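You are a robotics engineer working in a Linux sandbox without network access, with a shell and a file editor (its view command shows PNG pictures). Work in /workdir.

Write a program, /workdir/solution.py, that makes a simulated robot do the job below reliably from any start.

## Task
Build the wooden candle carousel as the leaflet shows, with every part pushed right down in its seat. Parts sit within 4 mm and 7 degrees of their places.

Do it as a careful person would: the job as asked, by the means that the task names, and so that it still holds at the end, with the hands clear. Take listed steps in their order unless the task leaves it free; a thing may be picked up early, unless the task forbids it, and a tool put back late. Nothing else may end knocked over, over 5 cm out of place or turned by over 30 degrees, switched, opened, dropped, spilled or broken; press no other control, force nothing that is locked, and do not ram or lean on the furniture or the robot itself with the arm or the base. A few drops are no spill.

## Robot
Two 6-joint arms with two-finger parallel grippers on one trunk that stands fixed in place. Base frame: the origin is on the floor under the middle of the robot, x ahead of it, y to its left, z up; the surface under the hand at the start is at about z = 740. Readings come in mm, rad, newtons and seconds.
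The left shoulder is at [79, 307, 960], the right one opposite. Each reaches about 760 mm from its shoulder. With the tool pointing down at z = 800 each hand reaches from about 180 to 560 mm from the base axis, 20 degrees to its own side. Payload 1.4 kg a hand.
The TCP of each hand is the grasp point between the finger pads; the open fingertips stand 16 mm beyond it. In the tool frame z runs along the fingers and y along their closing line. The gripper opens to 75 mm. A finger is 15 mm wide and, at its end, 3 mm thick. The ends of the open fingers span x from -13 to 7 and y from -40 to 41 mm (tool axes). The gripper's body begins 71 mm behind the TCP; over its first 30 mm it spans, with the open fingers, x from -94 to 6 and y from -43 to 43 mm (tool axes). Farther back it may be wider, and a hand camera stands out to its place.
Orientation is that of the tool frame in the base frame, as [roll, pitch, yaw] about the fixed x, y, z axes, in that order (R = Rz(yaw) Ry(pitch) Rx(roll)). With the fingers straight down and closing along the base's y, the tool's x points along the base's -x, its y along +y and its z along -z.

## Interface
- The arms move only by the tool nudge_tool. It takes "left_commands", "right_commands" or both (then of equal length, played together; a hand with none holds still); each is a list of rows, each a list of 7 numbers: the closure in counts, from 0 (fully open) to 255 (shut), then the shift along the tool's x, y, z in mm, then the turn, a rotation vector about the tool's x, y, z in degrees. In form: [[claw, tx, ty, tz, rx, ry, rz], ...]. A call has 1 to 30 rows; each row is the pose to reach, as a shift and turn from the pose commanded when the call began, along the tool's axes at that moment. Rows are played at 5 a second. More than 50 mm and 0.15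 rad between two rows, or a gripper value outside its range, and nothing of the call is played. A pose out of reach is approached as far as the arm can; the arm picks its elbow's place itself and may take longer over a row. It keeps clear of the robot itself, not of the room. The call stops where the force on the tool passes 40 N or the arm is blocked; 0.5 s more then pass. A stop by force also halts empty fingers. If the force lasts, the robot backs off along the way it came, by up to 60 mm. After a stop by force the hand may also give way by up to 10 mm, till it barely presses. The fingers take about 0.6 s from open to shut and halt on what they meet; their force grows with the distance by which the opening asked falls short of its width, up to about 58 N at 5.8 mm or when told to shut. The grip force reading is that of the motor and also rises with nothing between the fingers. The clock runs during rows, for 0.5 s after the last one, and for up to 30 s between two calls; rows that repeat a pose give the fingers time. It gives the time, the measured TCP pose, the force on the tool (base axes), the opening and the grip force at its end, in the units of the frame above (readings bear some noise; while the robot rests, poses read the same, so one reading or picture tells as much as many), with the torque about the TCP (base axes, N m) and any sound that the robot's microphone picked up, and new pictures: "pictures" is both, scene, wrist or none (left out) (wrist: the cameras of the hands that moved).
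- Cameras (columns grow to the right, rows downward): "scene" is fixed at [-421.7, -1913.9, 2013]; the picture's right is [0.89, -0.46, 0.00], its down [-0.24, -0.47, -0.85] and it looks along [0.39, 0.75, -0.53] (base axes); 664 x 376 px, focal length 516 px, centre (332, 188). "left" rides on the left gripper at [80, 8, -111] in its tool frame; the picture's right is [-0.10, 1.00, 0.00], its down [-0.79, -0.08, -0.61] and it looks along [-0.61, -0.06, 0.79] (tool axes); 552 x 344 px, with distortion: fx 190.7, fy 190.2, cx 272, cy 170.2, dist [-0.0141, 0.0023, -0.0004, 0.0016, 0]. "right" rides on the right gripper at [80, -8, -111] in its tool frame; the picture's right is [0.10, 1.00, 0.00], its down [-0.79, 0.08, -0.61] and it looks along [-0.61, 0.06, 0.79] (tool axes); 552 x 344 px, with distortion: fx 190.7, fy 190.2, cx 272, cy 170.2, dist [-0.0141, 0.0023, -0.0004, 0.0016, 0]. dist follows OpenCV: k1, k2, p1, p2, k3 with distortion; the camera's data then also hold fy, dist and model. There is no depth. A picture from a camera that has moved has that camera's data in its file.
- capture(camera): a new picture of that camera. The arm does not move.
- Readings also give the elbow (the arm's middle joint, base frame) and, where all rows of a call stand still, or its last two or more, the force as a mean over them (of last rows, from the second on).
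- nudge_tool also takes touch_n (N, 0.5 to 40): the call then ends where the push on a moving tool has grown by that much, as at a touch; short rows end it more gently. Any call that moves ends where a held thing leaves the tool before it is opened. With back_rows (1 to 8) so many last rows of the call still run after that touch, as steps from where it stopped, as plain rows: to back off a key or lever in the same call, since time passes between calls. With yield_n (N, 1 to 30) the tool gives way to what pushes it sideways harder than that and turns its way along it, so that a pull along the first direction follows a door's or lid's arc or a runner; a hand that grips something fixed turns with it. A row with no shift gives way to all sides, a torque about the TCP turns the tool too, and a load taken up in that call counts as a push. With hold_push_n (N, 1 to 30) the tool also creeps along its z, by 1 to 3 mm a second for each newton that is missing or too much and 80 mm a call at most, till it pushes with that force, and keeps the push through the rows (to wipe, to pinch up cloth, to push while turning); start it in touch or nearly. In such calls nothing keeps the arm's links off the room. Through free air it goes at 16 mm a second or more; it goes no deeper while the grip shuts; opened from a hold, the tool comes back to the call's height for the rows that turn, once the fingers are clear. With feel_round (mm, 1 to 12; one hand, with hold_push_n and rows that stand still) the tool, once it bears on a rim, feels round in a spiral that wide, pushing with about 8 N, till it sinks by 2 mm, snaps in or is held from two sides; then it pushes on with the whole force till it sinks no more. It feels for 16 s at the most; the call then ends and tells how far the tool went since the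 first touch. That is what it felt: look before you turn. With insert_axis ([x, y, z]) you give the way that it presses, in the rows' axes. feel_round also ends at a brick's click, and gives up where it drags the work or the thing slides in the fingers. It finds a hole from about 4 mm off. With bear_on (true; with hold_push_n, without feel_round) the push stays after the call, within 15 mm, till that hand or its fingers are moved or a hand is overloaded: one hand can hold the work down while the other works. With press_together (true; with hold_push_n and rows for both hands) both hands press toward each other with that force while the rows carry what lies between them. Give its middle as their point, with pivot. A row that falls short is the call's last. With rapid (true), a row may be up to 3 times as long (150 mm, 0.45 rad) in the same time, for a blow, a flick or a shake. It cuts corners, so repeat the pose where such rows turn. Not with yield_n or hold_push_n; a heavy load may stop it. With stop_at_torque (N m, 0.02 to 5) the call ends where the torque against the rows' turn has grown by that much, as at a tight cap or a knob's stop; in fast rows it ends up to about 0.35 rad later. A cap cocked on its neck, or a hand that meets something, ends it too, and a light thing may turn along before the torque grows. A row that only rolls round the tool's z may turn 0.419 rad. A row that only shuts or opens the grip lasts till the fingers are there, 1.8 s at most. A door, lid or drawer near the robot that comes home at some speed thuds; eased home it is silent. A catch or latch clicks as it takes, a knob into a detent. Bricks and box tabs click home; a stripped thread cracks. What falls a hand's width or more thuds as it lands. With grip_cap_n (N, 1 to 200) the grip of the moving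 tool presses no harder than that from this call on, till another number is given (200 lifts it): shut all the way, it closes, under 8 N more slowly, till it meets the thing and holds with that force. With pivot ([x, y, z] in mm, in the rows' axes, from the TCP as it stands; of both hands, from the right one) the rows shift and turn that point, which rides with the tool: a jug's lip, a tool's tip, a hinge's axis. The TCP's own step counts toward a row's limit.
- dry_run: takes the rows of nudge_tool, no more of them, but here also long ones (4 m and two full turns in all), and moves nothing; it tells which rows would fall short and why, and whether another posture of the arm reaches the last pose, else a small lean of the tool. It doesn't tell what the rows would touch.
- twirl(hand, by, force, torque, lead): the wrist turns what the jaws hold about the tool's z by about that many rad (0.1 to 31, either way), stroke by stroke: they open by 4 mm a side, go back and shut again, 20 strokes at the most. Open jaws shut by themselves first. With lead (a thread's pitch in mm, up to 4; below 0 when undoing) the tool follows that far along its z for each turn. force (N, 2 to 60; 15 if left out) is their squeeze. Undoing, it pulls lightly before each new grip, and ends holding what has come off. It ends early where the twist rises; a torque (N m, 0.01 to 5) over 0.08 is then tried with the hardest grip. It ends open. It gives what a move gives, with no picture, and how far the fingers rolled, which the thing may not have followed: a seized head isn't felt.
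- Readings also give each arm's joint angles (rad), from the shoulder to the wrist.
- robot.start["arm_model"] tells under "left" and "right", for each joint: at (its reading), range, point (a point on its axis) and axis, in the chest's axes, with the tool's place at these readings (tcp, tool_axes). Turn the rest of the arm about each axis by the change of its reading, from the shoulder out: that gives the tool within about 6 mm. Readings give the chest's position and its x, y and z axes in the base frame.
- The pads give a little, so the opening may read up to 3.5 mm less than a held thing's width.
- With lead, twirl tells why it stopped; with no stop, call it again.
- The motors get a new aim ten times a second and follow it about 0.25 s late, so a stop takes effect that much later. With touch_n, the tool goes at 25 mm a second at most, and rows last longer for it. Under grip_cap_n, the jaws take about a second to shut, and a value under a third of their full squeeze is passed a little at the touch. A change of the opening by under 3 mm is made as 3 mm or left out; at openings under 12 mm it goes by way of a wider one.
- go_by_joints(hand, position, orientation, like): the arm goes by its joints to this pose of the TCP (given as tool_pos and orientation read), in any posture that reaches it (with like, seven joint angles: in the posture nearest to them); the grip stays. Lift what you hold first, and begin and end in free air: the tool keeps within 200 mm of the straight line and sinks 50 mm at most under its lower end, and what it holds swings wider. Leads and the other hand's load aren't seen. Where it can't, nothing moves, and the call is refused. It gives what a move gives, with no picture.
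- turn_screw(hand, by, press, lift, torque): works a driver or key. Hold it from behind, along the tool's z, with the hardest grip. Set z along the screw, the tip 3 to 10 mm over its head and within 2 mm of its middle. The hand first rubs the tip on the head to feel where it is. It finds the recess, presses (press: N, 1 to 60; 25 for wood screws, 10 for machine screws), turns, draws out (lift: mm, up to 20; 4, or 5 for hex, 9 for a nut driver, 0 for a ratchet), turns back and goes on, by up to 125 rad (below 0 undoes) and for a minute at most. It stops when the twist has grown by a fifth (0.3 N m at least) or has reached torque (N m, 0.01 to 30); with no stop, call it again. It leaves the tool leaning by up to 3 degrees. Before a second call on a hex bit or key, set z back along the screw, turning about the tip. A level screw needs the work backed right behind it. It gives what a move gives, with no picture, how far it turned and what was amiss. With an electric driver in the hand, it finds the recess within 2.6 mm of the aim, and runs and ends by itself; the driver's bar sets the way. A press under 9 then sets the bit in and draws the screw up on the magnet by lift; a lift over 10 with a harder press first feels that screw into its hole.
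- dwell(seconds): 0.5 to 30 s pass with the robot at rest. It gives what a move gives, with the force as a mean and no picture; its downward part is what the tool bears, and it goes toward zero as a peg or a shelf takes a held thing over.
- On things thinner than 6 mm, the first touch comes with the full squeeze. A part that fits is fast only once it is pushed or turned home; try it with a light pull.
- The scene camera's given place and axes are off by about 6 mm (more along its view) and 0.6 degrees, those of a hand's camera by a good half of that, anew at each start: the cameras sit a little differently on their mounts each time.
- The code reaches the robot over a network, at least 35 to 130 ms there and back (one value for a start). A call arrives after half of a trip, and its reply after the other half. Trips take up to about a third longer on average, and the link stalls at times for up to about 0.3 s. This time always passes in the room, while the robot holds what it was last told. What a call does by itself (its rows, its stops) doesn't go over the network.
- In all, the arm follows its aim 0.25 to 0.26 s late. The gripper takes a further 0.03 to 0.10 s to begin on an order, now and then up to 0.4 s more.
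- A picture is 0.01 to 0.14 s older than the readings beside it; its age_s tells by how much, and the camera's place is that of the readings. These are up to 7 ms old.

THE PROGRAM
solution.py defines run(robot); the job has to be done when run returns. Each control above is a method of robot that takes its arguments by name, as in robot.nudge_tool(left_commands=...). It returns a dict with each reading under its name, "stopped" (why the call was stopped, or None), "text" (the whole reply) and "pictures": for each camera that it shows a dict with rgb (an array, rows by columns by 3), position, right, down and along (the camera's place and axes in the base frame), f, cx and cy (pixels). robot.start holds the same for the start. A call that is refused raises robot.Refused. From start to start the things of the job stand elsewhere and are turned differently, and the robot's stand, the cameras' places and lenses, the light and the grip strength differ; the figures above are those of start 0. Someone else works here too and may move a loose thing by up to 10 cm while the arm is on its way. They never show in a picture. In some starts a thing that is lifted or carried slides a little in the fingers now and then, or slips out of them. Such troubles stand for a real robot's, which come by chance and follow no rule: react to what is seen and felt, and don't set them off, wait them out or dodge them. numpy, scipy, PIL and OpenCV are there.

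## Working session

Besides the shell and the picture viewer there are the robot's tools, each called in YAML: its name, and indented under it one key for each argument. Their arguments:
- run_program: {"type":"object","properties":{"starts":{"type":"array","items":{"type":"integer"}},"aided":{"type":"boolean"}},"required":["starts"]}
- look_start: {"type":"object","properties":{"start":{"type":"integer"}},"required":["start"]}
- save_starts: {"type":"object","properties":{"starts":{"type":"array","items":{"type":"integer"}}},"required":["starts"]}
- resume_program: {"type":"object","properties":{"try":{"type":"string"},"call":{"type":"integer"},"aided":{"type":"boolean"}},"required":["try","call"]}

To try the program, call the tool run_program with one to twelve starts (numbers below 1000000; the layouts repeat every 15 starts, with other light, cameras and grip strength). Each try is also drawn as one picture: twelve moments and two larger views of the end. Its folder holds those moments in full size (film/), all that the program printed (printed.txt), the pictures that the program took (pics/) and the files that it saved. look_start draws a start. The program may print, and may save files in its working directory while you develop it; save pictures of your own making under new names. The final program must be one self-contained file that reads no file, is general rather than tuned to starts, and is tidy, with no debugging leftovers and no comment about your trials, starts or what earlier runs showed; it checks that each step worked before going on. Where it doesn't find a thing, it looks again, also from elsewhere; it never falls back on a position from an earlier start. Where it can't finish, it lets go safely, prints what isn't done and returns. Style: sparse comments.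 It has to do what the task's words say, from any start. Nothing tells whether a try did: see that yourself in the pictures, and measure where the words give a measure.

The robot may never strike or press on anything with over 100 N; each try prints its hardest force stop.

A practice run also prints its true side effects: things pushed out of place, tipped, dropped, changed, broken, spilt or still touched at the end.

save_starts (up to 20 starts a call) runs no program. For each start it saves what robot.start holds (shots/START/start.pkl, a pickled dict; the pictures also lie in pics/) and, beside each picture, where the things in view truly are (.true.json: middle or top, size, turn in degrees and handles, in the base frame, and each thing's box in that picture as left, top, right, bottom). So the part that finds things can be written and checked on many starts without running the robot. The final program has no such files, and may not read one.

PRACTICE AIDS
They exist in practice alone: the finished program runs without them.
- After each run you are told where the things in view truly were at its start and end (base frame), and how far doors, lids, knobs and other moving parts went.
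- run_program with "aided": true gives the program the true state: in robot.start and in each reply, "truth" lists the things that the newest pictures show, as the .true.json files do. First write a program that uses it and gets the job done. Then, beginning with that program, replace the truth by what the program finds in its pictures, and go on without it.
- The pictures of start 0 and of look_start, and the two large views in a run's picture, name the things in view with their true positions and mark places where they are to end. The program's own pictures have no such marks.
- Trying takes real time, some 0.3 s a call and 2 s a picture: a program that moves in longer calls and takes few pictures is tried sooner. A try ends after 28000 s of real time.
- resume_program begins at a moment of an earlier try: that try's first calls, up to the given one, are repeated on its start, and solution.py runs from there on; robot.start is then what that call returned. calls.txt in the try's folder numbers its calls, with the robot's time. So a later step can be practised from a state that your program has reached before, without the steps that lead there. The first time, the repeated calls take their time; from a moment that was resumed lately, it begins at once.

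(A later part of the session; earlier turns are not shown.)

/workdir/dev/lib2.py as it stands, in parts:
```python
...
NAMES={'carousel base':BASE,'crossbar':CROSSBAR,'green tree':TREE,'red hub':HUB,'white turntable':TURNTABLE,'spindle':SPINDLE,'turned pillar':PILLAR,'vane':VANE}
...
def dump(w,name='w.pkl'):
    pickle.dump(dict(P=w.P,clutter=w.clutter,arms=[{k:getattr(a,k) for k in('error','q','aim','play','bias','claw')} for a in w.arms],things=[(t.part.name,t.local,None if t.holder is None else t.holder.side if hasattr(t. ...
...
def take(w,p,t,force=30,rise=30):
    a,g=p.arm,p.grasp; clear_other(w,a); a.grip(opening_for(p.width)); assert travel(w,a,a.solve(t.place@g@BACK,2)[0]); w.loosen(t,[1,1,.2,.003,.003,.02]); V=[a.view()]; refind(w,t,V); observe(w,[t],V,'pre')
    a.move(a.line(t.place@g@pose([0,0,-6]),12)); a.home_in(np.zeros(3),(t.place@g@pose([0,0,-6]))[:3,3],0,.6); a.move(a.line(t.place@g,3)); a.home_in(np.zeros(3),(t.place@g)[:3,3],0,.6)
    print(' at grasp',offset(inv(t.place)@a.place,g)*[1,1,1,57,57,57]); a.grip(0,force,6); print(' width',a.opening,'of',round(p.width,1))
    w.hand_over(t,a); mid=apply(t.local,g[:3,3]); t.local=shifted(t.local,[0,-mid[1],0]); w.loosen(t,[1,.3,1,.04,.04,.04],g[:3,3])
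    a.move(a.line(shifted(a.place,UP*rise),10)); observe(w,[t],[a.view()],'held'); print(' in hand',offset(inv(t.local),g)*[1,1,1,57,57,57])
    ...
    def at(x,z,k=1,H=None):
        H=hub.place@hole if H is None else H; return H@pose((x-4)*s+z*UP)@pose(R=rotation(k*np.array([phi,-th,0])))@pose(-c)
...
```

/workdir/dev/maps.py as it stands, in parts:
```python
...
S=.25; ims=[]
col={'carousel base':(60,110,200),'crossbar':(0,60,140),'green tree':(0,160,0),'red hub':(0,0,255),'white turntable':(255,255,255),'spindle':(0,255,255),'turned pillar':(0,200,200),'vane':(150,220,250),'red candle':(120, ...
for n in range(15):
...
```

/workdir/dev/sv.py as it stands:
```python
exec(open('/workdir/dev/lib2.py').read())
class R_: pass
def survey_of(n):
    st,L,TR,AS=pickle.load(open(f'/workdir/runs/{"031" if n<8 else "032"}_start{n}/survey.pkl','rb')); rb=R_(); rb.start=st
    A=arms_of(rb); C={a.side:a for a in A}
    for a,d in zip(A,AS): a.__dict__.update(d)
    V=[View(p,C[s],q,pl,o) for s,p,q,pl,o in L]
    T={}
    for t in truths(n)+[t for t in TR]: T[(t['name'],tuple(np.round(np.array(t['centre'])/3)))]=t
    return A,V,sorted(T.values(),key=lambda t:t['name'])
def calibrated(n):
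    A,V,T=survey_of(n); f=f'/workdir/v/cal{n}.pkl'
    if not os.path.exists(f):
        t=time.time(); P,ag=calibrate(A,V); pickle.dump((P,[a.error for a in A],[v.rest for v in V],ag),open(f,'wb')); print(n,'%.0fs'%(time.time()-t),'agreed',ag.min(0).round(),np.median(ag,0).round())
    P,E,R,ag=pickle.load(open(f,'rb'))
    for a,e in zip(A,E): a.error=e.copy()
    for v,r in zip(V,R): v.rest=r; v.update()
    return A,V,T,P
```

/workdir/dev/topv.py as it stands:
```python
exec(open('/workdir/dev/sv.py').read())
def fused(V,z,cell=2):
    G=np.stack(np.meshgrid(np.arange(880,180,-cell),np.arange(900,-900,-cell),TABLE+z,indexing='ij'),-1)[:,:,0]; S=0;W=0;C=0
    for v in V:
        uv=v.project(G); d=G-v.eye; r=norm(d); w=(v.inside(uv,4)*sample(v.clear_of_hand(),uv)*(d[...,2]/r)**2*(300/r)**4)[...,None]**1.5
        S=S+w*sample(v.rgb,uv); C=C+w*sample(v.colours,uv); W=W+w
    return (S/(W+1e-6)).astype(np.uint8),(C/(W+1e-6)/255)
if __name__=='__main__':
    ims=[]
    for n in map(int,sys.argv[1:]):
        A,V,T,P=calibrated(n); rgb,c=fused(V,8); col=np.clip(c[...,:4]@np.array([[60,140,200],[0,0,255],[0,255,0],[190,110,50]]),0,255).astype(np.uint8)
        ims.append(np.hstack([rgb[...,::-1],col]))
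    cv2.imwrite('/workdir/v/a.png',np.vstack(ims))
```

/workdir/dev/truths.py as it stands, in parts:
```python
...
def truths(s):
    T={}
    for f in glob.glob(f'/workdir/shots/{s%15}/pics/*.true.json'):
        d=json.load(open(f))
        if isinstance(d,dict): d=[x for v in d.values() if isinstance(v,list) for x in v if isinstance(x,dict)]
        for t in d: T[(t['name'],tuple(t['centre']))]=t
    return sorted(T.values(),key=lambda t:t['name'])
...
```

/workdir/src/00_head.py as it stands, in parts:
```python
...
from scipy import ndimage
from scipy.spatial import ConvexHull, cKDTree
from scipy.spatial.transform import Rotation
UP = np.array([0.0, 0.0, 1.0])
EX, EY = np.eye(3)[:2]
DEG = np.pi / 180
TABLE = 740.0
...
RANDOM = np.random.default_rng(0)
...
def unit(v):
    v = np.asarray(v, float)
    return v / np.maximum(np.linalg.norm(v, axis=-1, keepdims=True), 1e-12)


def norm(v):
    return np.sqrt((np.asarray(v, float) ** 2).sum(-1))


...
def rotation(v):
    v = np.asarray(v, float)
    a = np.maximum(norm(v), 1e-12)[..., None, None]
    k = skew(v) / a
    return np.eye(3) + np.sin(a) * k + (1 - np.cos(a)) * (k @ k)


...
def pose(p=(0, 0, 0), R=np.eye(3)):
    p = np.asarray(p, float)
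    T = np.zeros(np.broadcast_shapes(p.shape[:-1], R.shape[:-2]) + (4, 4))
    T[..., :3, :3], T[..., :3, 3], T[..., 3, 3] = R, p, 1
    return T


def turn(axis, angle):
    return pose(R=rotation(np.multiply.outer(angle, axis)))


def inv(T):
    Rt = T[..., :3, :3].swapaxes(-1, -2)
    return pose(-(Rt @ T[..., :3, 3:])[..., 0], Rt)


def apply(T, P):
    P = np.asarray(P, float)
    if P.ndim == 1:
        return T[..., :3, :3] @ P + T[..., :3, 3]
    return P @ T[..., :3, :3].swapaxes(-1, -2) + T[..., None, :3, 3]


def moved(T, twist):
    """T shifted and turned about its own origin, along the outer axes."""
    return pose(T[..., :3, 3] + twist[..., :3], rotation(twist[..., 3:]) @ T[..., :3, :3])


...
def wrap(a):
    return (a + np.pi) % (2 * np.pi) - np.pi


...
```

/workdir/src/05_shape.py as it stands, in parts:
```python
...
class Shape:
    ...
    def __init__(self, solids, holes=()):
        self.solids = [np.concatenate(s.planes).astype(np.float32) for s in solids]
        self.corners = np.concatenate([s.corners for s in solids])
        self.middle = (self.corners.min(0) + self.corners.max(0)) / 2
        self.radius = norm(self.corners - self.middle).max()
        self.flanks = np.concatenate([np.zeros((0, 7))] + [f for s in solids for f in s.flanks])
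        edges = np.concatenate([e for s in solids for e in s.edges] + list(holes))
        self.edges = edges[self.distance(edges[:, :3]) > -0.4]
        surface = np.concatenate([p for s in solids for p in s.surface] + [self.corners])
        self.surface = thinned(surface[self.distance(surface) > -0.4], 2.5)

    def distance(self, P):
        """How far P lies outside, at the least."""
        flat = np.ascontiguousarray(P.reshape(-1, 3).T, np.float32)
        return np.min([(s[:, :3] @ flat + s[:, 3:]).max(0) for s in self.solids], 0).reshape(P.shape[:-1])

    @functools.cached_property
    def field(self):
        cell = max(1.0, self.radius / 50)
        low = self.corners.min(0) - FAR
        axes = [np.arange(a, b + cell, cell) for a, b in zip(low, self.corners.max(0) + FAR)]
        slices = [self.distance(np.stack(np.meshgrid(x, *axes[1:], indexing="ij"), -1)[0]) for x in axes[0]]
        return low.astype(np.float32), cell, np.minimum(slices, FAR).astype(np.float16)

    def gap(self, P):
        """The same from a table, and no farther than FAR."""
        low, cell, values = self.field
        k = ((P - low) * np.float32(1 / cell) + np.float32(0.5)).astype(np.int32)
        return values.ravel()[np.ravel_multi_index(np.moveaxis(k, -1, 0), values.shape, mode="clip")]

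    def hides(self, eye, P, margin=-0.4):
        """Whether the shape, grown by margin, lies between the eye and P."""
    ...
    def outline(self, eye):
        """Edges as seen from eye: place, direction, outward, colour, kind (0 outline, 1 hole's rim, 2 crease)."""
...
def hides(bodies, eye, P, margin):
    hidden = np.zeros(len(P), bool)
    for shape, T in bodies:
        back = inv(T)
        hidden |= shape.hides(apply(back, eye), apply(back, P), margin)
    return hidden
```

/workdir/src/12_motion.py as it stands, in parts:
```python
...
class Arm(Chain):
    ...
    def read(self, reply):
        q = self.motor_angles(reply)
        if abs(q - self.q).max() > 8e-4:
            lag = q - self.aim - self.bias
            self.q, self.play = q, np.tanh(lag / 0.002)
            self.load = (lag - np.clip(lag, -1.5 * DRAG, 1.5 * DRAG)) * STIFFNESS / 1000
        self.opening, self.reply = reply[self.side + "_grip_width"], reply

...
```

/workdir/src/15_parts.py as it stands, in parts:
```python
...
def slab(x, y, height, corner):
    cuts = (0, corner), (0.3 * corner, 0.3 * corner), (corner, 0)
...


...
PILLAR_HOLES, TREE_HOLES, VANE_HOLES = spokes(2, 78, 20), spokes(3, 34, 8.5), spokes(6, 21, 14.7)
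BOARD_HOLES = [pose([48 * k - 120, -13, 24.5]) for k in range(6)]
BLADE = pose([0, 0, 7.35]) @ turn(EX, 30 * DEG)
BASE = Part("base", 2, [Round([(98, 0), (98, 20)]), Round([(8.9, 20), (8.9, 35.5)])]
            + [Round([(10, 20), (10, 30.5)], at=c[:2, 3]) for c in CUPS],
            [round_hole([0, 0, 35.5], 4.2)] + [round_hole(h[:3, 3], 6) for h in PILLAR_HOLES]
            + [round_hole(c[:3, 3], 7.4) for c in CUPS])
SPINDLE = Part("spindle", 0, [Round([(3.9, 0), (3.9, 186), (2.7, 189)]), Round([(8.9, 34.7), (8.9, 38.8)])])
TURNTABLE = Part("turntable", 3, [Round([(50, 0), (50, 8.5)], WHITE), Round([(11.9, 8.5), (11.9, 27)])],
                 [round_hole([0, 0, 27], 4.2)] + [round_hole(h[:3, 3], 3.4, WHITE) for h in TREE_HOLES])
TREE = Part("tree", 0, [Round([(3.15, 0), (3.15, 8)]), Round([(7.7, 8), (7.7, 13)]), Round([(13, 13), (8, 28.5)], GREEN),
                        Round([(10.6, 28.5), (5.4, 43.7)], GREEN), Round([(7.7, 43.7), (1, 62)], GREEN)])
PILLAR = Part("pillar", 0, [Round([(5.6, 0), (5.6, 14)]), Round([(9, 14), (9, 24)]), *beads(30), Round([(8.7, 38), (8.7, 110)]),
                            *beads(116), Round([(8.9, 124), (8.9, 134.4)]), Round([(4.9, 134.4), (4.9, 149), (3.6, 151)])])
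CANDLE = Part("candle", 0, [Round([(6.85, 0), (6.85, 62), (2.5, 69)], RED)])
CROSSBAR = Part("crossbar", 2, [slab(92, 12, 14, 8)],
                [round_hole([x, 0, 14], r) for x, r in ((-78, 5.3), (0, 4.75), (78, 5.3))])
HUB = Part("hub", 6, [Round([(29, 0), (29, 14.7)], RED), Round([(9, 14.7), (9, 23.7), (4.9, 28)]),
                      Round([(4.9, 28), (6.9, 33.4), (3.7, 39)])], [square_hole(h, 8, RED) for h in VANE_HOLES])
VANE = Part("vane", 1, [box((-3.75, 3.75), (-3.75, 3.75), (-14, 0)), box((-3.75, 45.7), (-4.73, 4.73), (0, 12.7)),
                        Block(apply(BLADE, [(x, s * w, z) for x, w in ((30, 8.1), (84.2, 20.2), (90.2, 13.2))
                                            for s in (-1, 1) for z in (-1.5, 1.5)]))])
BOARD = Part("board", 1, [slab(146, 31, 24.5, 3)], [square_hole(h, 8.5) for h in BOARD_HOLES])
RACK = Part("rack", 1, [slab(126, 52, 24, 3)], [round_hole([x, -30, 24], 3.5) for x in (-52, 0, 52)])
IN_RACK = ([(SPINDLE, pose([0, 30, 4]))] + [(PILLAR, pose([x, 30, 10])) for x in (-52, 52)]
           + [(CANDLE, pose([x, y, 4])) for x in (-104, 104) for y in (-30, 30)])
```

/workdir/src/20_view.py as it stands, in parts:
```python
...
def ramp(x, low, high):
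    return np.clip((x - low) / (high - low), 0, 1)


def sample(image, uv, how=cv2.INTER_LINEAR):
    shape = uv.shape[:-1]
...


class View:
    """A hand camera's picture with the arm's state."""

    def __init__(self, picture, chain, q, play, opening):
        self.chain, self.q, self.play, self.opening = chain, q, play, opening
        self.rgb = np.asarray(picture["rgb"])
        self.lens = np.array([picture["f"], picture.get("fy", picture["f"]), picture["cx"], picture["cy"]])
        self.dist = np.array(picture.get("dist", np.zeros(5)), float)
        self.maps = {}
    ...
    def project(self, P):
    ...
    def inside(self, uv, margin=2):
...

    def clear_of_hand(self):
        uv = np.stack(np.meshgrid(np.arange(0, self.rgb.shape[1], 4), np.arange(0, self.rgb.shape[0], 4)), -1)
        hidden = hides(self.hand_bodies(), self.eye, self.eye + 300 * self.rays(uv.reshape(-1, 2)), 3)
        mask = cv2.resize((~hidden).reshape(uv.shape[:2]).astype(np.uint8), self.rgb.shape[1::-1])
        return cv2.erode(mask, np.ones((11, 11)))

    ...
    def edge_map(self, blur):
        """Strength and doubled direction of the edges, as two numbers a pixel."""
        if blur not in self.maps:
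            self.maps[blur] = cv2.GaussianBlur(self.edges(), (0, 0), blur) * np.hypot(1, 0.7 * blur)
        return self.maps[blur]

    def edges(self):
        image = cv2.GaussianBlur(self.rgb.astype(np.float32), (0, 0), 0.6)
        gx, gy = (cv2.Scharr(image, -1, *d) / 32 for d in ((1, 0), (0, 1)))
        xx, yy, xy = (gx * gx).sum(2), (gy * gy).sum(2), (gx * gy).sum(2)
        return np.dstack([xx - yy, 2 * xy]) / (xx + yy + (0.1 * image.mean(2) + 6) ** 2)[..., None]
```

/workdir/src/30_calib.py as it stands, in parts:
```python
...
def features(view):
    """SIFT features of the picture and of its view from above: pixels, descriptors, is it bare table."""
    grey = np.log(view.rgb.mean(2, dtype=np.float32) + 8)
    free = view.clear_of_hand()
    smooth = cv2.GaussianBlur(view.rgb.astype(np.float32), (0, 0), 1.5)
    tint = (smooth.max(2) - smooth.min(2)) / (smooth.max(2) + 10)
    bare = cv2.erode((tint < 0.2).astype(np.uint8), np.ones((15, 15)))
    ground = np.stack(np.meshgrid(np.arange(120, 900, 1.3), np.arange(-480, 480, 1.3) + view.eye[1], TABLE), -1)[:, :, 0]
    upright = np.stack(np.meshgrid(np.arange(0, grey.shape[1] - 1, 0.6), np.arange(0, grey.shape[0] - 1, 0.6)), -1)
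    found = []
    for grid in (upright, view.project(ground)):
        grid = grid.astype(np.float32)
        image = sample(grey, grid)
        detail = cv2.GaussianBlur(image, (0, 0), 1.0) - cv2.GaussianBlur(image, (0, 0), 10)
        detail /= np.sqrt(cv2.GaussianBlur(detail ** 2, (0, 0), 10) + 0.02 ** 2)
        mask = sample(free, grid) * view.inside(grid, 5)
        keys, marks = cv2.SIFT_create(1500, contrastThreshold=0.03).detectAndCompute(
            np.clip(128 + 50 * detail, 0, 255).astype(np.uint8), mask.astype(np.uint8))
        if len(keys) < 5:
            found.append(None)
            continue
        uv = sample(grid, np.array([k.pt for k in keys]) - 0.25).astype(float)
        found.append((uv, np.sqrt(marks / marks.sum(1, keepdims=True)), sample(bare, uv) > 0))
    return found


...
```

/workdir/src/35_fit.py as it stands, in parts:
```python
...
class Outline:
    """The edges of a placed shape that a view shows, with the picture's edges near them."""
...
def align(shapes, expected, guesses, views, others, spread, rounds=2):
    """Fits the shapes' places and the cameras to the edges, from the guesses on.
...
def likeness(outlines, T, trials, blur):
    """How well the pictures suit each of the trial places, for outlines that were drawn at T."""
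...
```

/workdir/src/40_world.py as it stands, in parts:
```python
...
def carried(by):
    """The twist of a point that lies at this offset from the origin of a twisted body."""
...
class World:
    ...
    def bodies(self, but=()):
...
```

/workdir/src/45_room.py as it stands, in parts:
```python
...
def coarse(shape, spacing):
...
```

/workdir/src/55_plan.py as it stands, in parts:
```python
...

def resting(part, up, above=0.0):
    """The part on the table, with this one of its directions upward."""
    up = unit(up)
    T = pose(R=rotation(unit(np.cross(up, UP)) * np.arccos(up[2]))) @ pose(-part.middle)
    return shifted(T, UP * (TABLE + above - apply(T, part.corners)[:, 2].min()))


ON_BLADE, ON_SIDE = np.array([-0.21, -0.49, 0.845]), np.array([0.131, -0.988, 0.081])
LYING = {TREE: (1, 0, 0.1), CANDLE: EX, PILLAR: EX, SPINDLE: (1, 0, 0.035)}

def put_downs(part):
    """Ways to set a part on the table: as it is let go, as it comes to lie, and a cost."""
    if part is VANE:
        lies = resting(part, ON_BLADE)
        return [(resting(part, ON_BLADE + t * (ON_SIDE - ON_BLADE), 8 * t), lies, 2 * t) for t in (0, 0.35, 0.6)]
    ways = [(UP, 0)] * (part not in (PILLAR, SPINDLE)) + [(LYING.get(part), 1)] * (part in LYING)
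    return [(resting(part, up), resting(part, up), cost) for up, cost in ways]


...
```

```bash
cd /workdir && export OMP_NUM_THREADS=1 OPENBLAS_NUM_THREADS=1 && python3 - <<'E'
s=open('src/05_shape.py').read()
s=s.replace("""        self.corners = np.concatenate([s.corners for s in solids])
        self.middle""","""        self.hulls = [s.corners for s in solids]
        self.corners = np.concatenate(self.hulls)
        self.middle""")
open('src/05_shape.py','w').write(s)

s=open('src/20_view.py').read()
s=s.replace("""    def clear_of_hand(self):
        uv""","""    @functools.cached_property
    def clear_of_hand(self):
        uv""")
s=s.replace("""    @functools.cached_property
    def colours""","""    def covered(self, bodies):
        mask = np.zeros(self.rgb.shape[:2], np.uint8)
        for shape, T in bodies:
            for corners in shape.hulls:
                P = apply(T, corners)
                if ((P - self.eye) @ self.camera[:3, 2]).min() > 20:
                    cv2.fillConvexPoly(mask, cv2.convexHull(self.project(P).round().astype(np.int32)), 1)
        return mask

    def sight(self, P):
        \"\"\"How well the view shows these points: 0 where it doesn't, more from nearby and from above.\"\"\"
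        uv, d = self.project(P), self.eye - P
        return self.inside(uv, 6) * sample(self.clear_of_hand, uv) * (0.3 + unit(d)[..., 2].clip(0)) * (300 / norm(d)) ** 2

    @functools.cached_property
    def colours""")
open('src/20_view.py','w').write(s)
s=open('src/30_calib.py').read().replace("view.clear_of_hand()","view.clear_of_hand"); open('src/30_calib.py','w').write(s)
s=open('dev/topv.py').read().replace("clear_of_hand()","clear_of_hand"); open('dev/topv.py','w').write(s)

s=open('src/35_fit.py').read()
s=s.rstrip('\n')+'''


def search(bodies, views, others, spread, blurs=(4, 2.5, 2.5, 1.5, 1.5, 0.8)):
    """Moves the bodies as one to where they suit the pictures best. spread is the covariance of the first one's twist."""
    origin = T = bodies[0][1]
    for blur in blurs:
        placed = [(shape, T @ inv(origin) @ at) for shape, at in bodies]
        outlines = [Outline(view, *body, others + placed[:k] + placed[k + 1:], 3 + 1.5 * np.sqrt(blur * body[0].radius / 30))
                    for view in views for k, body in enumerate(placed)]
        twists = RANDOM.multivariate_normal(np.zeros(6), spread, 300, check_valid="ignore")
        best = twists[np.argsort(-likeness([o for o in outlines if len(o.P)], T, moved(T, twists), blur))[:20]]
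        T, spread = moved(T, best[:6].mean(0)), 0.9 * np.cov(best.T) + 0.1 * spread
    return T


def agreement(seen):
    """The share of the edges that were found, for each shape."""
    return seen[..., 1].sum(-1) / (seen[..., 0].sum(-1) + 5)
'''
open('src/35_fit.py','w').write(s)

s=open('src/55_plan.py').read()
a=s.index('def resting'); b=s.index('def put_downs')
rest=s[a:b]; open('src/55_plan.py','w').write(s[:a]+s[b:])
s=open('src/15_parts.py').read().rstrip('\n')+'\n\n\n'+rest.rstrip('\n')+'\n'
s=s.replace("ON_BLADE, ON_SIDE = np.array([-0.21, -0.49, 0.845]), np.array([0.131, -0.988, 0.081])","ON_BLADE, ON_SIDE = np.array([-0.213, -0.489, 0.846]), np.array([0.139, -0.988, 0.069])")
s=s.replace("T = pose(R=rotation(unit(np.cross(up, UP)) * np.arccos(up[2]))) @ pose(-part.middle)","T = pose(R=rotation(unit(np.cross(up, UP) + 1e-9 * EX) * np.arccos(up[2]))) @ pose(-part.middle)")
open('src/15_parts.py','w').write(s)
E
cat > src/62_find.py <<'E'

# ---------------------------------------------------------------- finding things

CELL = 2.0
LEVELS = np.array([1, 7, 13, 19, 25, 31, 38, 46, 56])
BARE = 4


def stances(part, usual):
    """How a part may lie: as it usually does, or as it may after a fall."""
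    if part is VANE and usual:
        return [resting(part, up, above) for up, lifts in ((ON_BLADE, (0, 8)), (ON_SIDE, (0, 10)), (UP, (0, 11.5))) for above in lifts]
    if part is VANE:
        ups = [(0.15, 0.99, 0), (0, 0.72, -0.69), (0, 0.27, -0.96), (0.2, -0.3, 0.9), (-0.1, -0.85, 0.5), ON_BLADE, ON_SIDE]
        return [resting(part, up, above) for up in ups for above in (4, 20)]
    lying = [LYING[part]] if part in LYING else []
    if usual:
        return [resting(part, up) for up in [UP] * (part is not SPINDLE) + lying]
    others = {CROSSBAR: [UP, EY], HUB: [UP, (1, 0, -1.6)], TURNTABLE: [UP, (1, 0, -2)]}.get(part, lying)
    return [resting(part, up, above) for up in others for above in (0, 20)]


@functools.cache
def leeway(part):
    return np.array([4, 4, 4, 0.22, 0.13, 0.07] if part is VANE else [3.5, 3.5, 0.5, 0.004, 0.004, 3.5 / part.radius])


def warps(view, low, size, levels):
    """For each level, the pixels that show the cells of a map, and how well."""
    axes = [a + (4 * np.arange(n // 4) + 1.5) * CELL for a, n in zip(low, size)]
    for level in levels:
        P = np.stack(np.meshgrid(*axes, TABLE + level, indexing="ij"), -1)[:, :, 0]
        yield (cv2.resize(a.astype(np.float32), size[::-1]) for a in (view.project(P), view.sight(P)))


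class Relief:
    """The views laid over each other as seen from above, level by level: their colours and edges."""

    def __init__(self, views, low, high):
        self.views, self.low = views, np.array(low, float)
        self.size = tuple(int(n) * 4 for n in np.ceil((high - self.low) / (4 * CELL)))
        self.maps = np.zeros((len(LEVELS), *self.size, 7), np.float16)
        for k, level in enumerate(LEVELS):
            total, weights = np.zeros((*self.size, 7), np.float32), np.full(self.size, 1e-4, np.float32)
            for view in views:
                (uv, sight), = warps(view, self.low, self.size, [level])
                x, y, w, h = cv2.boundingRect((sight > 0.15).astype(np.uint8))
                if w and h:
                    part = np.s_[y:y + h, x:x + w]
                    weight = cv2.erode(sight[part], np.ones((7, 7))) ** 3
                    rgb, colours = (cv2.remap(image, uv[part], None, cv2.INTER_LINEAR) for image in (view.rgb, view.colours))
                    total[part] += np.dstack([colours / np.float32(255), edges(rgb, 0.06)]) * weight[..., None]
                    weights[part] += weight
            total /= weights[..., None]
            self.maps[k] = np.dstack([cv2.GaussianBlur(total[..., :5], (0, 0), 0.7), cv2.GaussianBlur(total[..., 5:], (0, 0), 0.9)])

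    def cells(self, P):
        return np.round((P[..., :2] - self.low) / CELL).astype(int)

    def erase(self, part, T):
        """Takes the edges of a known thing out of the maps."""
        mask = np.zeros(self.size, np.uint8)
        P = apply(T, part.edges[:, :3])
        for x, y in self.cells(P):
            cv2.circle(mask, (int(y), int(x)), 1, 1, -1)
        self.maps[LEVELS < P[:, 2].max() - TABLE + 4, :, :, 5:] *= 1 - 0.8 * mask[..., None].astype(np.float16)

    def candidates(self, part, rest, centre, reach):
        """The best yaw and score of each likely place of a part that rests like this."""
        eye = apply(inv(rest), UP * 1e4)
        rows = part.outline(eye)
        rows = rows[~part.hides(eye, rows[:, :3]) & (rows[:, 10] < 2) & (apply(rest, rows[:, :3])[:, 2] < TABLE + 62)]
        rows = rows[RANDOM.permutation(len(rows))[:96]]
        P, along, out = apply(rest, rows[:, :3]), rows[:, 3:6] @ rest[:3, :3].T, rows[:, 6:9] @ rest[:3, :3].T
        normal = unit(np.cross(along, UP))
        normal *= np.sign((normal * out).sum(1))[:, None]
        level, colour = abs(P[:, 2:] - TABLE - LEVELS).argmin(1), rows[:, 9].astype(int)
        own = self.maps[int(np.median(level)), :, :, np.bincount(colour).argmax()] > 0.35
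        spots = np.argwhere(cv2.dilate(own.astype(np.uint8), np.ones((9, 9)))[::2, ::2]) * 2
        spots = spots[(abs(spots * CELL + self.low - centre[:2]) < reach).all(1)]
        upright = abs(rest[2, 2]) > 0.99
        turns = 1 if not upright else part.turns or 1e3
        yaws = np.linspace(0, 2 * np.pi / turns, int(2 * np.pi / turns * norm(P[:, :2]).max() / 4.5) + 1, endpoint=False)
        flat, strides = self.maps.ravel(), np.array([self.size[1], 1]) * 7
        first, scores = (spots @ strides).astype(np.int32)[:, None], np.zeros((len(yaws), len(spots)))
        for score, R in zip(scores, rotation(np.outer(yaws, UP))):
            n = normal @ R.T
            terms = [(0, 5, n[:, 1] ** 2 - n[:, 0] ** 2), (0, 6, 2 * n[:, 0] * n[:, 1]), (-3, colour, 0.35 + 0 * level),
                     (4, colour, -0.12 + 0 * level)]
            where = np.stack([np.round((P @ R.T + n * d)[:, :2] / CELL).astype(int) @ strides + level * self.maps[0].size + channel
                              for d, channel, _ in terms], 1).astype(np.int32)
            weight = np.stack([w for *_, w in terms], 1).astype(np.float32)
            k = np.arange(len(spots))
            for count in (16, len(P)):
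                found = flat.take(first[k] + where[:count].ravel(), mode="clip") @ weight[:count].ravel() / min(count, len(P))
                score[k], k = found * (count == len(P)), k[np.argsort(-found)[:len(k) // 12 + 60]]
        order = np.argsort(-scores, axis=None)[:400]
        yaw, spot = np.unravel_index(order, scores.shape)
        return pose(np.c_[spots[spot] * CELL + self.low, 0 * spot]) @ turn(UP, yaws[yaw]) @ rest, scores.ravel()[order]

    def guesses(self, part, rests, centre, reach, count):
        places, scores = (np.concatenate(c) for c in zip(*(self.candidates(part, rest, centre, reach) for rest in rests)))
        axis = places[:, :3, 0] if part.turns else places[:, :3, 2]
        middles, chosen = apply(places, part.middle), []
        for k in np.argsort(-scores):
            if len(chosen) < count and not any(norm(middles[k] - middles[j]) < 5 + part.radius / 6 and axis[k] @ axis[j] > 0.96
                                               and places[k, :3, 2] @ places[j, :3, 2] > 0.9 for j in chosen):
                chosen.append(k)
        return places[chosen]


def best_views(views, part, T, count):
    sight = np.array([view.sight(apply(T, part.corners[::len(part.corners) // 12 + 1])).mean() for view in views])
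    return [views[k] for k in np.argsort(-sight)[:count] if sight[k] > 0.25 * sight.max()]


def twist_spread(part, T, sizes):
    """The covariance of the twist of a part that may shift and turn so much about its middle, along its level axes."""
    axes = turn(UP, np.arctan2(T[1, 0], T[0, 0]))[:3, :3]
    A = carried(-T[:3, :3] @ part.middle) @ np.kron(np.eye(2), axes) * sizes
    return A @ A.T


def examine(part, T, views, others, sizes):
    """The place near T that suits the views best, and how well it does."""
    views, spread = best_views(views, part, T, 5), twist_spread(part, T, sizes)
    if not views:
        return T, 0.0
    others = [(shape, at) for shape, at in others if norm(at[:3, 3] - T[:3, 3]) < shape.radius + 200]
    guess = search([(part, T)], views[:4], others, spread, (2.5, 1.5, 1.5, 0.8, 0.8))
    cameras = np.diag(np.tile(np.r_[[0.3] * 3, [1.2e-3] * 3, 1e-3, 0.1, 0.1] ** 2, len(views)))
    (place,), _, _, seen = align([part], [T], [guess], views, others, block_diag(spread, cameras))
    return place, agreement(seen)[0]


def overlap(a, A, b, B):
    """The share of one part's surface that lies inside the other."""
    if norm(apply(A, a.middle) - apply(B, b.middle)) > a.radius + b.radius:
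        return 0.0
    return (b.gap(apply(inv(B) @ A, coarse(a, 4))) < (3 if a is b else -1.5)).mean()
E
python3 - <<'E'
s=open('/workdir/src/20_view.py').read()
a=s.index("    def edges(self):")
s=s[:a].rstrip('\n')+'\n'
s=s.replace("cv2.GaussianBlur(self.edges(), (0, 0), blur)","cv2.GaussianBlur(edges(self.rgb, 0.1), (0, 0), blur)")
s=s.replace('''        """Strength and doubled direction of the edges, as two numbers a pixel."""\n''','')
s=s.replace('''class View:''','''def edges(rgb, contrast):
    """Strength and doubled direction of the edges, as two numbers a pixel."""
    image = cv2.GaussianBlur(rgb.astype(np.float32), (0, 0), 0.6)
    gx, gy = (cv2.Scharr(image, -1, *d, scale=1 / 32) for d in ((1, 0), (0, 1)))
    xx, yy, xy, light = (cv2.transform(a, np.ones((1, 3))) for a in (gx * gx, gy * gy, gx * gy, image))
    return np.dstack([xx - yy, 2 * xy]) / (xx + yy + (contrast * (light / 3 + 60)) ** 2)[..., None]


class View:''')
open('/workdir/src/20_view.py','w').write(s)
s=open('/workdir/src/00_head.py').read().replace("from scipy.spatial import ConvexHull","from scipy.linalg import block_diag\nfrom scipy.spatial import ConvexHull"); open('/workdir/src/00_head.py','w').write(s)
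E
cat > dev/t_find.py <<'E'
exec(open('/workdir/dev/sv.py').read())
n=int(sys.argv[1]); A,V,T,P=calibrated(n); t0=time.time(); R=Relief(V,(180,-860),(860,860)); print('relief',time.time()-t0)
known=[]; centre=np.array([500,0,0]); reach=np.array([290,800])
for part,cnt,ng in ((BASE,1,5),(RACK,1,5),(BOARD,1,5),(TURNTABLE,1,4),(HUB,1,4),(TREE,3,10),(CROSSBAR,1,6),(VANE,6,40)):
    t0=time.time(); G=R.guesses(part,stances(part,True),centre,reach,ng); t1=time.time()
    E=[examine(part,g,V,known,leeway(part)) for g in G]; print(part.name,'%.1f %.1f'%(t1-t0,time.time()-t1)); order=np.argsort([-s for _,s in E]); mine=[]
    for k in order:
        pl,s=E[k]
        if any(overlap(part,pl,*b)>.2 for b in known+mine): continue
        m=apply(pl,part.middle); tt=[t for t in T if NAMES.get(t['name']) is part]; t=min(tt,key=lambda t:norm(m-t['centre'])) if tt else None
        print('   ',k,'%.2f'%s,m,round(np.arctan2(pl[1,0],pl[0,0])/DEG),round(np.arccos(pl[2,2])/DEG),*((m-t['centre'],t['yaw'],t['tilt']) if t else ())); mine.append((part,pl))
        if len(mine)>cnt: break
    known+=mine[:cnt]
    for b in mine[:cnt]: R.erase(*b)
E
time python3 dev/t_find.py 4
```

```text
relief 5.053978204727173
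base 1.3 1.3
    0 0.73 [ 454.  -176.8  757.1] 0 0 [ 2.   6.2 -0.9] 179.0 0
rack 3.5 0.9
    0 0.70 [430.2  73.9 750. ] -90 1
board 4.0 0.9
    0 0.62 [ 423.1 -472.1  752. ] -89 0
turntable 0.2 0.7
    0 0.72 [579.5  40.  752.8] 109 0 [-0.5  7.  -0.2] 79.0 0
hub 0.0 0.6
    0 0.74 [630.9 174.1 759.7] 17 0 [-2.1  6.1  0.7] 47.0 0
tree 0.1 1.2
    1 0.59 [635.7 -84.4 770.7] 0 0 [ 0.7  7.6 -0.3] -11.0 0
    5 0.53 [377.1 259.4 770.7] 0 0 [-1.9  4.4 -0.3] -6.0 0
    0 0.50 [349.8  -3.5 771.2] 0 0 [0.8 4.5 0.2] 135.0 0
    6 0.20 [414.5 368.2 754.4] -110 84 [ 35.5 113.2 -16.6] -6.0 0
crossbar 1.1 0.7
    4 0.63 [ 565.1 -464.9  746.6] 109 0 [ 4.1  7.1 -0.4] -72.0 0
    1 0.27 [471.6 335.2 747.2] 90 0 [-89.4 807.2   0.2] -72.0 0
vane 6.9 3.3
    0 0.73 [ 327.8 -371.1  747.6] -3 33 [3.8 4.9 0.6] -4.0 32
    2 0.68 [ 480.  -361.1  747.1] -105 32 [4.  5.9 0.1] -105.0 33
    3 0.64 [ 369.8 -493.6  752.4] -105 86 [5.8 5.4 1.4] -105.0 86
    39 0.57 [ 575.8 -449.7  754.7] -169 32 [3.8 7.3 1.7] -170.0 31
    5 0.54 [ 512.9 -618.9  748.2] 76 31 [5.9 8.1 1.2] 75.0 32
    36 0.48 [ 569.2 -503.   758.2] 108 13 [ -2.8 -46.    5.2] -170.0 31
    17 0.44 [ 384.5 -496.9  759.5] -94 33 [20.5  2.1  8.5] -105.0 86
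real	0m33.950s
user	0m32.007s
sys	0m0.933s
```

```bash
cd /workdir && export OMP_NUM_THREADS=1 OPENBLAS_NUM_THREADS=1 && python3 - <<'E'
s=open('src/62_find.py').read()
a=s.index('    def erase('); b=s.index('    def candidates(')
s=s[:a]+'''    def erase(self, part, T):
        """Takes a known thing out of the maps."""
        for corners in part.hulls:
            P = apply(T, corners)
            rim, inner = cv2.convexHull(self.cells(P)[:, ::-1].astype(np.int32)), np.zeros(self.size, np.uint8)
            cv2.fillConvexPoly(inner, rim, 1)
            edge = cv2.polylines(inner * 0, [rim], True, 1, 3) > 0
            for level, maps in zip(TABLE + LEVELS, self.maps):
                if level < P[:, 2].max() + 10:
                    maps[edge, 5:] *= 0.25
                if level < P[:, 2].max() - 2 + 12 * (part is VANE):
                    maps[inner > 0] = 0

'''+s[b:]
s=s.replace("order = np.argsort(-scores, axis=None)[:400]","order = np.argsort(-scores, axis=None)[:1200]")
s+='''

def is_supported(part, T, others):
    P = apply(T, coarse(part, 2.5))
    low = P[:, 2].min() - TABLE
    return -3 < low and (low < 3 or any(shape.gap(apply(inv(at), P)).min() < 3 for shape, at in others))


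def find(relief, part, count, known, centre, reach):
    """Up to so many parts that aren't yet known: their places, and how well they suit the pictures."""
    found, tried = [], []
    for usual, least in ((True, 0.52), (True, 0.45), (False, 0.45), (None, 0.36)):
        if len(found) == count:
            break
        others = known + [(part, T) for T, _ in found]
        if usual is not None:
            wanted = (count - len(found) + 2) * (5 if part is VANE else 2)
            tried += [examine(part, T, relief.views, others, leeway(part))
                      for T in relief.guesses(part, stances(part, usual), centre, reach, wanted)]
        for T, score in sorted(tried, key=lambda t: -t[1]):
            if (len(found) < count and score > least and all(overlap(part, T, *body) < 0.12 for body in others)
                    and is_supported(part, T, others)):
                found.append((T, score))
                others.append((part, T))
                relief.erase(part, T)
    return found
'''
open('src/62_find.py','w').write(s)
E
cat > dev/t_find.py <<'E'
exec(open('/workdir/dev/sv.py').read())
for n in map(int,sys.argv[1:]):
    A,V,T,P=calibrated(n); t0=time.time(); R=Relief(V,(180,-860),(860,860)); T=truths(n)+T
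    known=[]; centre=np.array([500,0,0]); reach=np.array([290,800]); out=f'{n}:'; g=np.zeros(3)
    for part,cnt in ((BASE,1),(RACK,1),(BOARD,1),(TURNTABLE,1),(HUB,1),(TREE,3),(CROSSBAR,1),(VANE,6)):
        F=find(R,part,cnt,known,centre,reach); out+=f' {part.name[:3]}'+' MISSING'*(cnt-len(F))
        for pl,s in F:
            m=apply(pl,part.middle); tt=[t for t in T if NAMES.get(t['name']) is part]; known.append((part,pl)); out+=f' {100*s:.0f}'
            if tt:
                t=min(tt,key=lambda t:norm(m-g-t['centre'])); e=m-t['centre']
                if part is BASE: g=e*[1,1,0]; centre=m*[0,1,0]+[500,0,0]; reach=np.array([290,620])
                dy=wrap((np.arctan2(pl[1,0],pl[0,0])-t['yaw']*DEG)*part.turns)/DEG if part in(VANE,BASE,CROSSBAR) else 0; dt=np.arccos(pl[2,2])/DEG-t['tilt']
                if norm(e-g)>8 or abs(dy)>8 or abs(dt)>8: out+=f'[BAD {m.round()} e{(e-g).round()} y{dy:.0f} t{dt:.0f}]'
    print(out,'%.0fs'%(time.time()-t0),flush=True); pickle.dump([(p.name,T) for p,T in known],open(f'v/found{n}.pkl','wb'))
E
(python3 dev/t_find.py 0 1 2 3 4 5 6 7 > /tmp/a.txt 2>&1 & python3 dev/t_find.py 8 9 10 11 12 13 14 >/tmp/b.txt 2>&1; wait); cat /tmp/a.txt /tmp/b.txt
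```

```text
0: bas 62 rac 68 boa 50 tur 61 hub 74[BAD [476. 299. 760.] e[-9.  1.  1.] y0 t0] tre 48 40[BAD [626. 237. 771.] e[-8.  4. -0.] y0 t0] 39 cro 69 van 59 57 56 53 45 38[BAD [458. 427. 754.] e[ 13. 733. -14.] y90 t94] 55s
1: bas 68 rac 74 boa 67 tur 67 hub 75 tre 64 60 59 cro 88 van 75 65 60 55 51 46 35s
2: bas 69 rac 80 boa 69 tur 73 hub 73 tre 61 52 51 cro 81 van 77 71 66 58 58 57 28s
3: bas 70 rac 70 boa 65 tur 71 hub 64 tre 52 42 42 cro 78 van 77 65 63 62 61 52 30s
4: bas 72 rac 70 boa 61 tur 72 hub 74 tre 59 52 50 cro 63 van 73 68 66 55 54 41[BAD [ 575. -517.  756.] e[-18.  24.   0.] y4 t17] 50s
5: bas 66 rac 72 boa 57 tur 64 hub 75[BAD [698. 296. 760.] e[-10.   4.   1.] y0 t0] tre 52[BAD [494. 309. 771.] e[-11.  -1.  -0.] y0 t0] 50[BAD [558. 315. 771.] e[-11.   0.  -0.] y0 t0] 48[BAD [432. 305. 771.] e[-11.  -3.  -0.] y0 t0] cro 72[BAD [ 668. -481.  747.] e[ 8.  2. -0.] y4 t0] van 65 57 52[BAD [ 430. -559.  769.] e[11. -3. -0.] y1 t0] 52 50[BAD [ 494. -480.  768.] e[ 9. -2.  0.] y1 t2] 48[BAD [ 579. -574.  747.] e[12.  0. -0.] y1 t-0] 37s
6: bas 72 rac 75 boa 67 tur 74[BAD [659. 254. 753.] e[ 9. -5.  0.] y0 t0] hub 74[BAD [318. 272. 760.] e[8. 8. 1.] y0 t0] tre 57 57 53[BAD [628. 421. 771.] e[14. -3. -0.] y0 t0] cro 86[BAD [ 298. -267.  747.] e[-12.   9.  -0.] y-5 t0] van 78 70 56[BAD [ 619. -292.  748.] e[-13.  -4.   1.] y-2 t-2] 55 53[BAD [ 490. -417.  769.] e[-18.   1.  -0.] y-2 t1] 49[BAD [554. 577. 755.] e[-125.  570.    8.] y-167 t50] 34s
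7: bas 68 rac 70 boa 64 tur 65[BAD [657. 164. 753.] e[-8.  5.  0.] y0 t0] hub 71[BAD [541. 198. 760.] e[-9.  2.  1.] y0 t0] tre 59 57 42[BAD [356. 200. 771.] e[-9. -2.  0.] y0 t0] cro 82 van 68 65 60 54[BAD [ 528. -646.  752.] e[10.  2.  1.] y2 t5] 51 47 37s
8: bas 73 rac 75 boa 72 tur 70 hub 72 tre 52 51 50 cro 62 van 66 63 56 54 64 49[BAD [ 603. -284.  752.] e[-5. -2. -8.] y-6 t-40] 35s
9: bas 73 rac 68 boa 67 tur 78 hub 76 tre 58 51[BAD [570. 380. 771.] e[ 8. -3. -0.] y0 t0] 44[BAD [439. 422. 771.] e[ 9. -0. -0.] y0 t0] cro 83[BAD [ 639. -386.  746.] e[-9. -3. -1.] y-3 t0] van 79 70 66[BAD [ 329. -406.  751.] e[-10.   5.   0.] y-1 t-0] 63[BAD [ 588. -302.  752.] e[-8. -2.  1.] y0 t3] 59 56[BAD [ 457. -415.  753.] e[-10.   2.  -1.] y-2 t0] 32s
10: bas 64 rac 73 boa 63 tur 63 hub 74 tre 63 56 46 cro 65 van 70 63 59 51 50 48[BAD [526. 611. 752.] e[162. 533.   5.] y107 t54] 36s
11: bas 74 rac 77 boa 53 tur 72 hub 70 tre 56 46 45[BAD [312. 496. 754.] e[-7. -5.  4.] y0 t-14] cro 72 van 76 75 75 71 57 55[BAD [461. 763. 755.] e[-163.  601.    8.] y45 t-29] 30s
12: bas 62 rac 61 boa 61 tur 66 hub 64 tre 55 43 41 cro 62 van 65 56 53 52 46 40 56s
13: bas 68 rac 71 boa 69 tur 66 hub 72 tre MISSING 53 45 cro 62 van 65 58 57 57 53 48 36s
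14: bas 69 rac 78 boa 73 tur 71 hub 78 tre 65 63 52 cro 85 van 75 67 64 58 56 56 29s
```

```bash
cd /workdir && export OMP_NUM_THREADS=1 OPENBLAS_NUM_THREADS=1 && python3 - <<'E'
s=open('src/15_parts.py').read()
a=s.index('IN_RACK = '); b=s.index('def resting')
s=s[:a]+'''STORED = {SPINDLE: (RACK, [pose([0, y, 4]) for y in (-30, 30)]),
          PILLAR: (RACK, [pose([x, y, 10]) for x in (-52, 52) for y in (-30, 30)]),
          CANDLE: (RACK, [pose([x, y, 4]) for x in (-104, 104) for y in (-30, 30)]),
          VANE: (BOARD, [turn(UP, a) @ h @ turn(UP, b) for h in BOARD_HOLES for a in (0, np.pi) for b in (-np.pi / 2, np.pi / 2)])}
KIT = {BASE: 1, RACK: 1, BOARD: 1, SPINDLE: 1, PILLAR: 2, CANDLE: 4, TURNTABLE: 1, HUB: 1, TREE: 3, CROSSBAR: 1, VANE: 6}


'''+s[b:]
s=s.replace("pose([48 * k - 120, -13, 24.5])","pose([48 * k - 120, -13, 25.5])").replace("slab(146, 31, 24.5, 3)","slab(146, 31, 25.5, 3)")
open('src/15_parts.py','w').write(s)
s=open('src/62_find.py').read()
a=s.index('def find(')
s=s[:a]+'''def find(relief, part, count, known, centre, reach):
    """Up to so many parts that aren't yet known: their places, and how well they suit the pictures."""
    found, tried = [], []
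    store, seats = STORED.get(part, (None, ()))
    for stage, least in (("stored", 0.5), ("usual", 0.52), ("usual", 0.47), ("fallen", 0.47), ("doubtful", 0.36)):
        if len(found) == count:
            break
        others = known + [(part, T) for T, _ in found]
        if stage == "stored":
            tried += [examine(part, at @ seat, relief.views, others, SEATED, False)
                      for shape, at in known if shape is store for seat in seats]
        elif stage != "doubtful":
            wanted = (count - len(found) + 2) * (5 if part is VANE else 2)
            guesses = relief.guesses(part, stances(part, stage == "usual"), centre, reach, wanted)
            tried += [examine(part, T, relief.views, others, leeway(part)) for T in guesses]
        rated = [(T, score - 0.12 * ramp(norm((T[:3, 3] - centre)[:2]), 400, 600)) for T, score in tried]
        for T, score in sorted(rated, key=lambda t: -t[1]):
            if (len(found) < count and score > least and all(overlap(part, T, *body) < 0.12 for body in others)
                    and is_supported(part, T, others)):
                found.append((T, score))
                others.append((part, T))
                relief.erase(part, T)
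    return found
'''
s=s.replace("def examine(part, T, views, others, sizes):","def examine(part, T, views, others, sizes, wide=True):")
s=s.replace("    guess = search([(part, T)], views[:4], others, spread, (2.5, 1.5, 1.5, 0.8, 0.8))","    guess = search([(part, T)], views[:4], others, spread, (2.5, 1.5, 1.5, 0.8, 0.8)) if wide else T")
s=s.replace("    return place, agreement(seen)[0]","    return place, agreement(seen)[0] * EASE.get(part, 1)")
s=s.replace("BARE = 4\n","BARE = 4\nSEATED = np.array([1.2, 1.2, 0.8, 0.015, 0.015, 0.03])\nEASE = {TREE: 1.3}  # dark on dark shows fewer edges\n")
s=s.replace("""    return (b.gap(apply(inv(B) @ A, coarse(a, 4))) < (3 if a is b else -1.5)).mean()""","""    if STORED.get(a, [None])[0] is b and A[2, 2] > 0.99:
        return 0.0
    return (b.gap(apply(inv(B) @ A, coarse(a, 4))) < (3 if a is b else -1.5)).mean()""")
open('src/62_find.py','w').write(s)
E
cat > dev/t_find.py <<'E'
exec(open('/workdir/dev/sv.py').read())
NAMES['red candle']=CANDLE
def gauge(known,T):
    a=np.array([apply(pl,p.middle)[:2] for p,pl in known if p in(BASE,HUB,TURNTABLE,CROSSBAR)]); b=np.array([next(t['centre'][:2] for t in T if NAMES.get(t['name']) is p) for p,pl in known if p in(BASE,HUB,TURNTABLE,CROSSBAR)])
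    za,zb=(a-a.mean(0))@[1,1j],(b-b.mean(0))@[1,1j]; return pose([*b.mean(0),0])@turn(UP,np.angle((zb*za.conj()).sum()))@pose([*-a.mean(0),0])
def report(known,scores,T):
    G=gauge(known,T); out=f'g{np.arctan2(G[1,0],G[0,0])/DEG:.1f}'; last=None
    for (part,pl),s in zip(known,scores):
        if part is not last: out+=f' {part.name[:3]}'+' MISSING'*(KIT[part]-sum(p is part for p,_ in known)); last=part
        pl=G@pl; m=apply(pl,part.middle); tt=[t for t in T if NAMES.get(t['name']) is part]; out+=f' {100*s:.0f}'
        if tt and part is not CANDLE:
            t=min(tt,key=lambda t:norm(m-t['centre'])); e=m-t['centre']
            dy=wrap((np.arctan2(pl[1,0],pl[0,0])-t['yaw']*DEG)*part.turns)/DEG if part in(VANE,BASE,CROSSBAR) else 0; dt=np.arccos(pl[2,2])/DEG-t['tilt']
            if norm(e)>6 or abs(dy)>8 or abs(dt)>8: out+=f'[BAD {m.round()} e{e.round()} y{dy:.0f} t{dt:.0f}]'
    return out+''.join(' NO '+p.name for p in KIT if all(q is not p for q,_ in known))
if __name__=='__main__':
  for n in map(int,sys.argv[1:]):
    A,V,T,P=calibrated(n); t0=time.time(); R=Relief(V,(180,-860),(860,860)); T=truths(n)+T
    known=[]; S=[]; centre=np.array([500,0,0]); reach=np.array([290,800])
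    for part,cnt in KIT.items():
        if part is VANE: centre=next(T[:3,3] for p,T in known if p is BOARD); reach=np.array([400,800])
        F=find(R,part,cnt,known,centre,reach); known+=[(part,pl) for pl,s in F]; S+=[s for pl,s in F]
        if part is RACK: centre=F[0][0][:3,3]
        if part is TREE: centre=known[0][1][:3,3]
    print(n,report(known,S,T),'%.0fs'%(time.time()-t0),flush=True); pickle.dump([(p.name,T) for p,T in known],open(f'v/found{n}.pkl','wb'))
E
(python3 dev/t_find.py 0 1 2 3 4 5 6 7 > /tmp/a.txt 2>&1 & python3 dev/t_find.py 8 9 10 11 12 13 14 >/tmp/b.txt 2>&1; wait); cat /tmp/a.txt /tmp/b.txt
```

```text
Traceback (most recent call last):
  File "/workdir/dev/t_find.py", line 22, in <module>
    F=find(R,part,cnt,known,centre,reach); known+=[(part,pl) for pl,s in F]; S+=[s for pl,s in F]
  File "/workdir/src/62_find.py", line 171, in find
    guesses = relief.guesses(part, stances(part, stage == "usual"), centre, reach, wanted)
  File "/workdir/src/62_find.py", line 109, in guesses
    places, scores = (np.concatenate(c) for c in zip(*(self.candidates(part, rest, centre, reach) for rest in rests)))
    ^^^^^^^^^^^^^^
ValueError: not enough values to unpack (expected 2, got 0)
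8 g0.3 bas 73 rac 75 boa 62 spi 74 pil 59 59 can 80 79 76 72 tur 70 hub 75 tre 68 66 65 cro 62 van 66 63 61 57 57 54 32s
9 g1.2 bas 73 rac 68 boa 56 spi 59 pil 59 55 can 79 77 75 74 tur 78 hub 76 tre 75 70 67 cro 82 van 78 70 66 62 58 53 34s
10 g-0.2 bas 64 rac 73 boa 51 spi 57 pil 57 53 can 77 77 77 74 tur 67 hub 75 tre 82 72 59 cro 63 van 70 63 56 50 50 45 67s
11 g-0.8 bas 74 rac 73 boa 47 spi 73 pil 52 49 can 78 77 76 76 tur 72 hub 73 tre 72 60 58[BAD [317. 490. 754.] e[-3. -2.  4.] y0 t-14] cro 72 van 53 76 76 75 68 57 44s
12 g-0.2 bas 62 rac 61 boa 51 spi 55 pil 47 47[BAD [477. 347. 749.] e[  1. 230. -76.] y0 t90] can 72 71 70 68 tur 66 hub 64 tre 72 56 54 cro 61 van 65 56 53 51 45 40 69s
13 g-0.3 bas 68 rac 71 boa 59 spi 71 pil 56 53 can 76 75 74 74 tur 70 tre 59 58 69 cro 62 van 55 66 59 57 54 47 NO hub 43s
14 g-0.3 bas 69 rac 78 boa 64 spi 65 pil 65 64 can 82 79 79 78 tur 75 hub 78 tre 84 82 67 cro 85 van 77 67 64 60 58 56 33s
```

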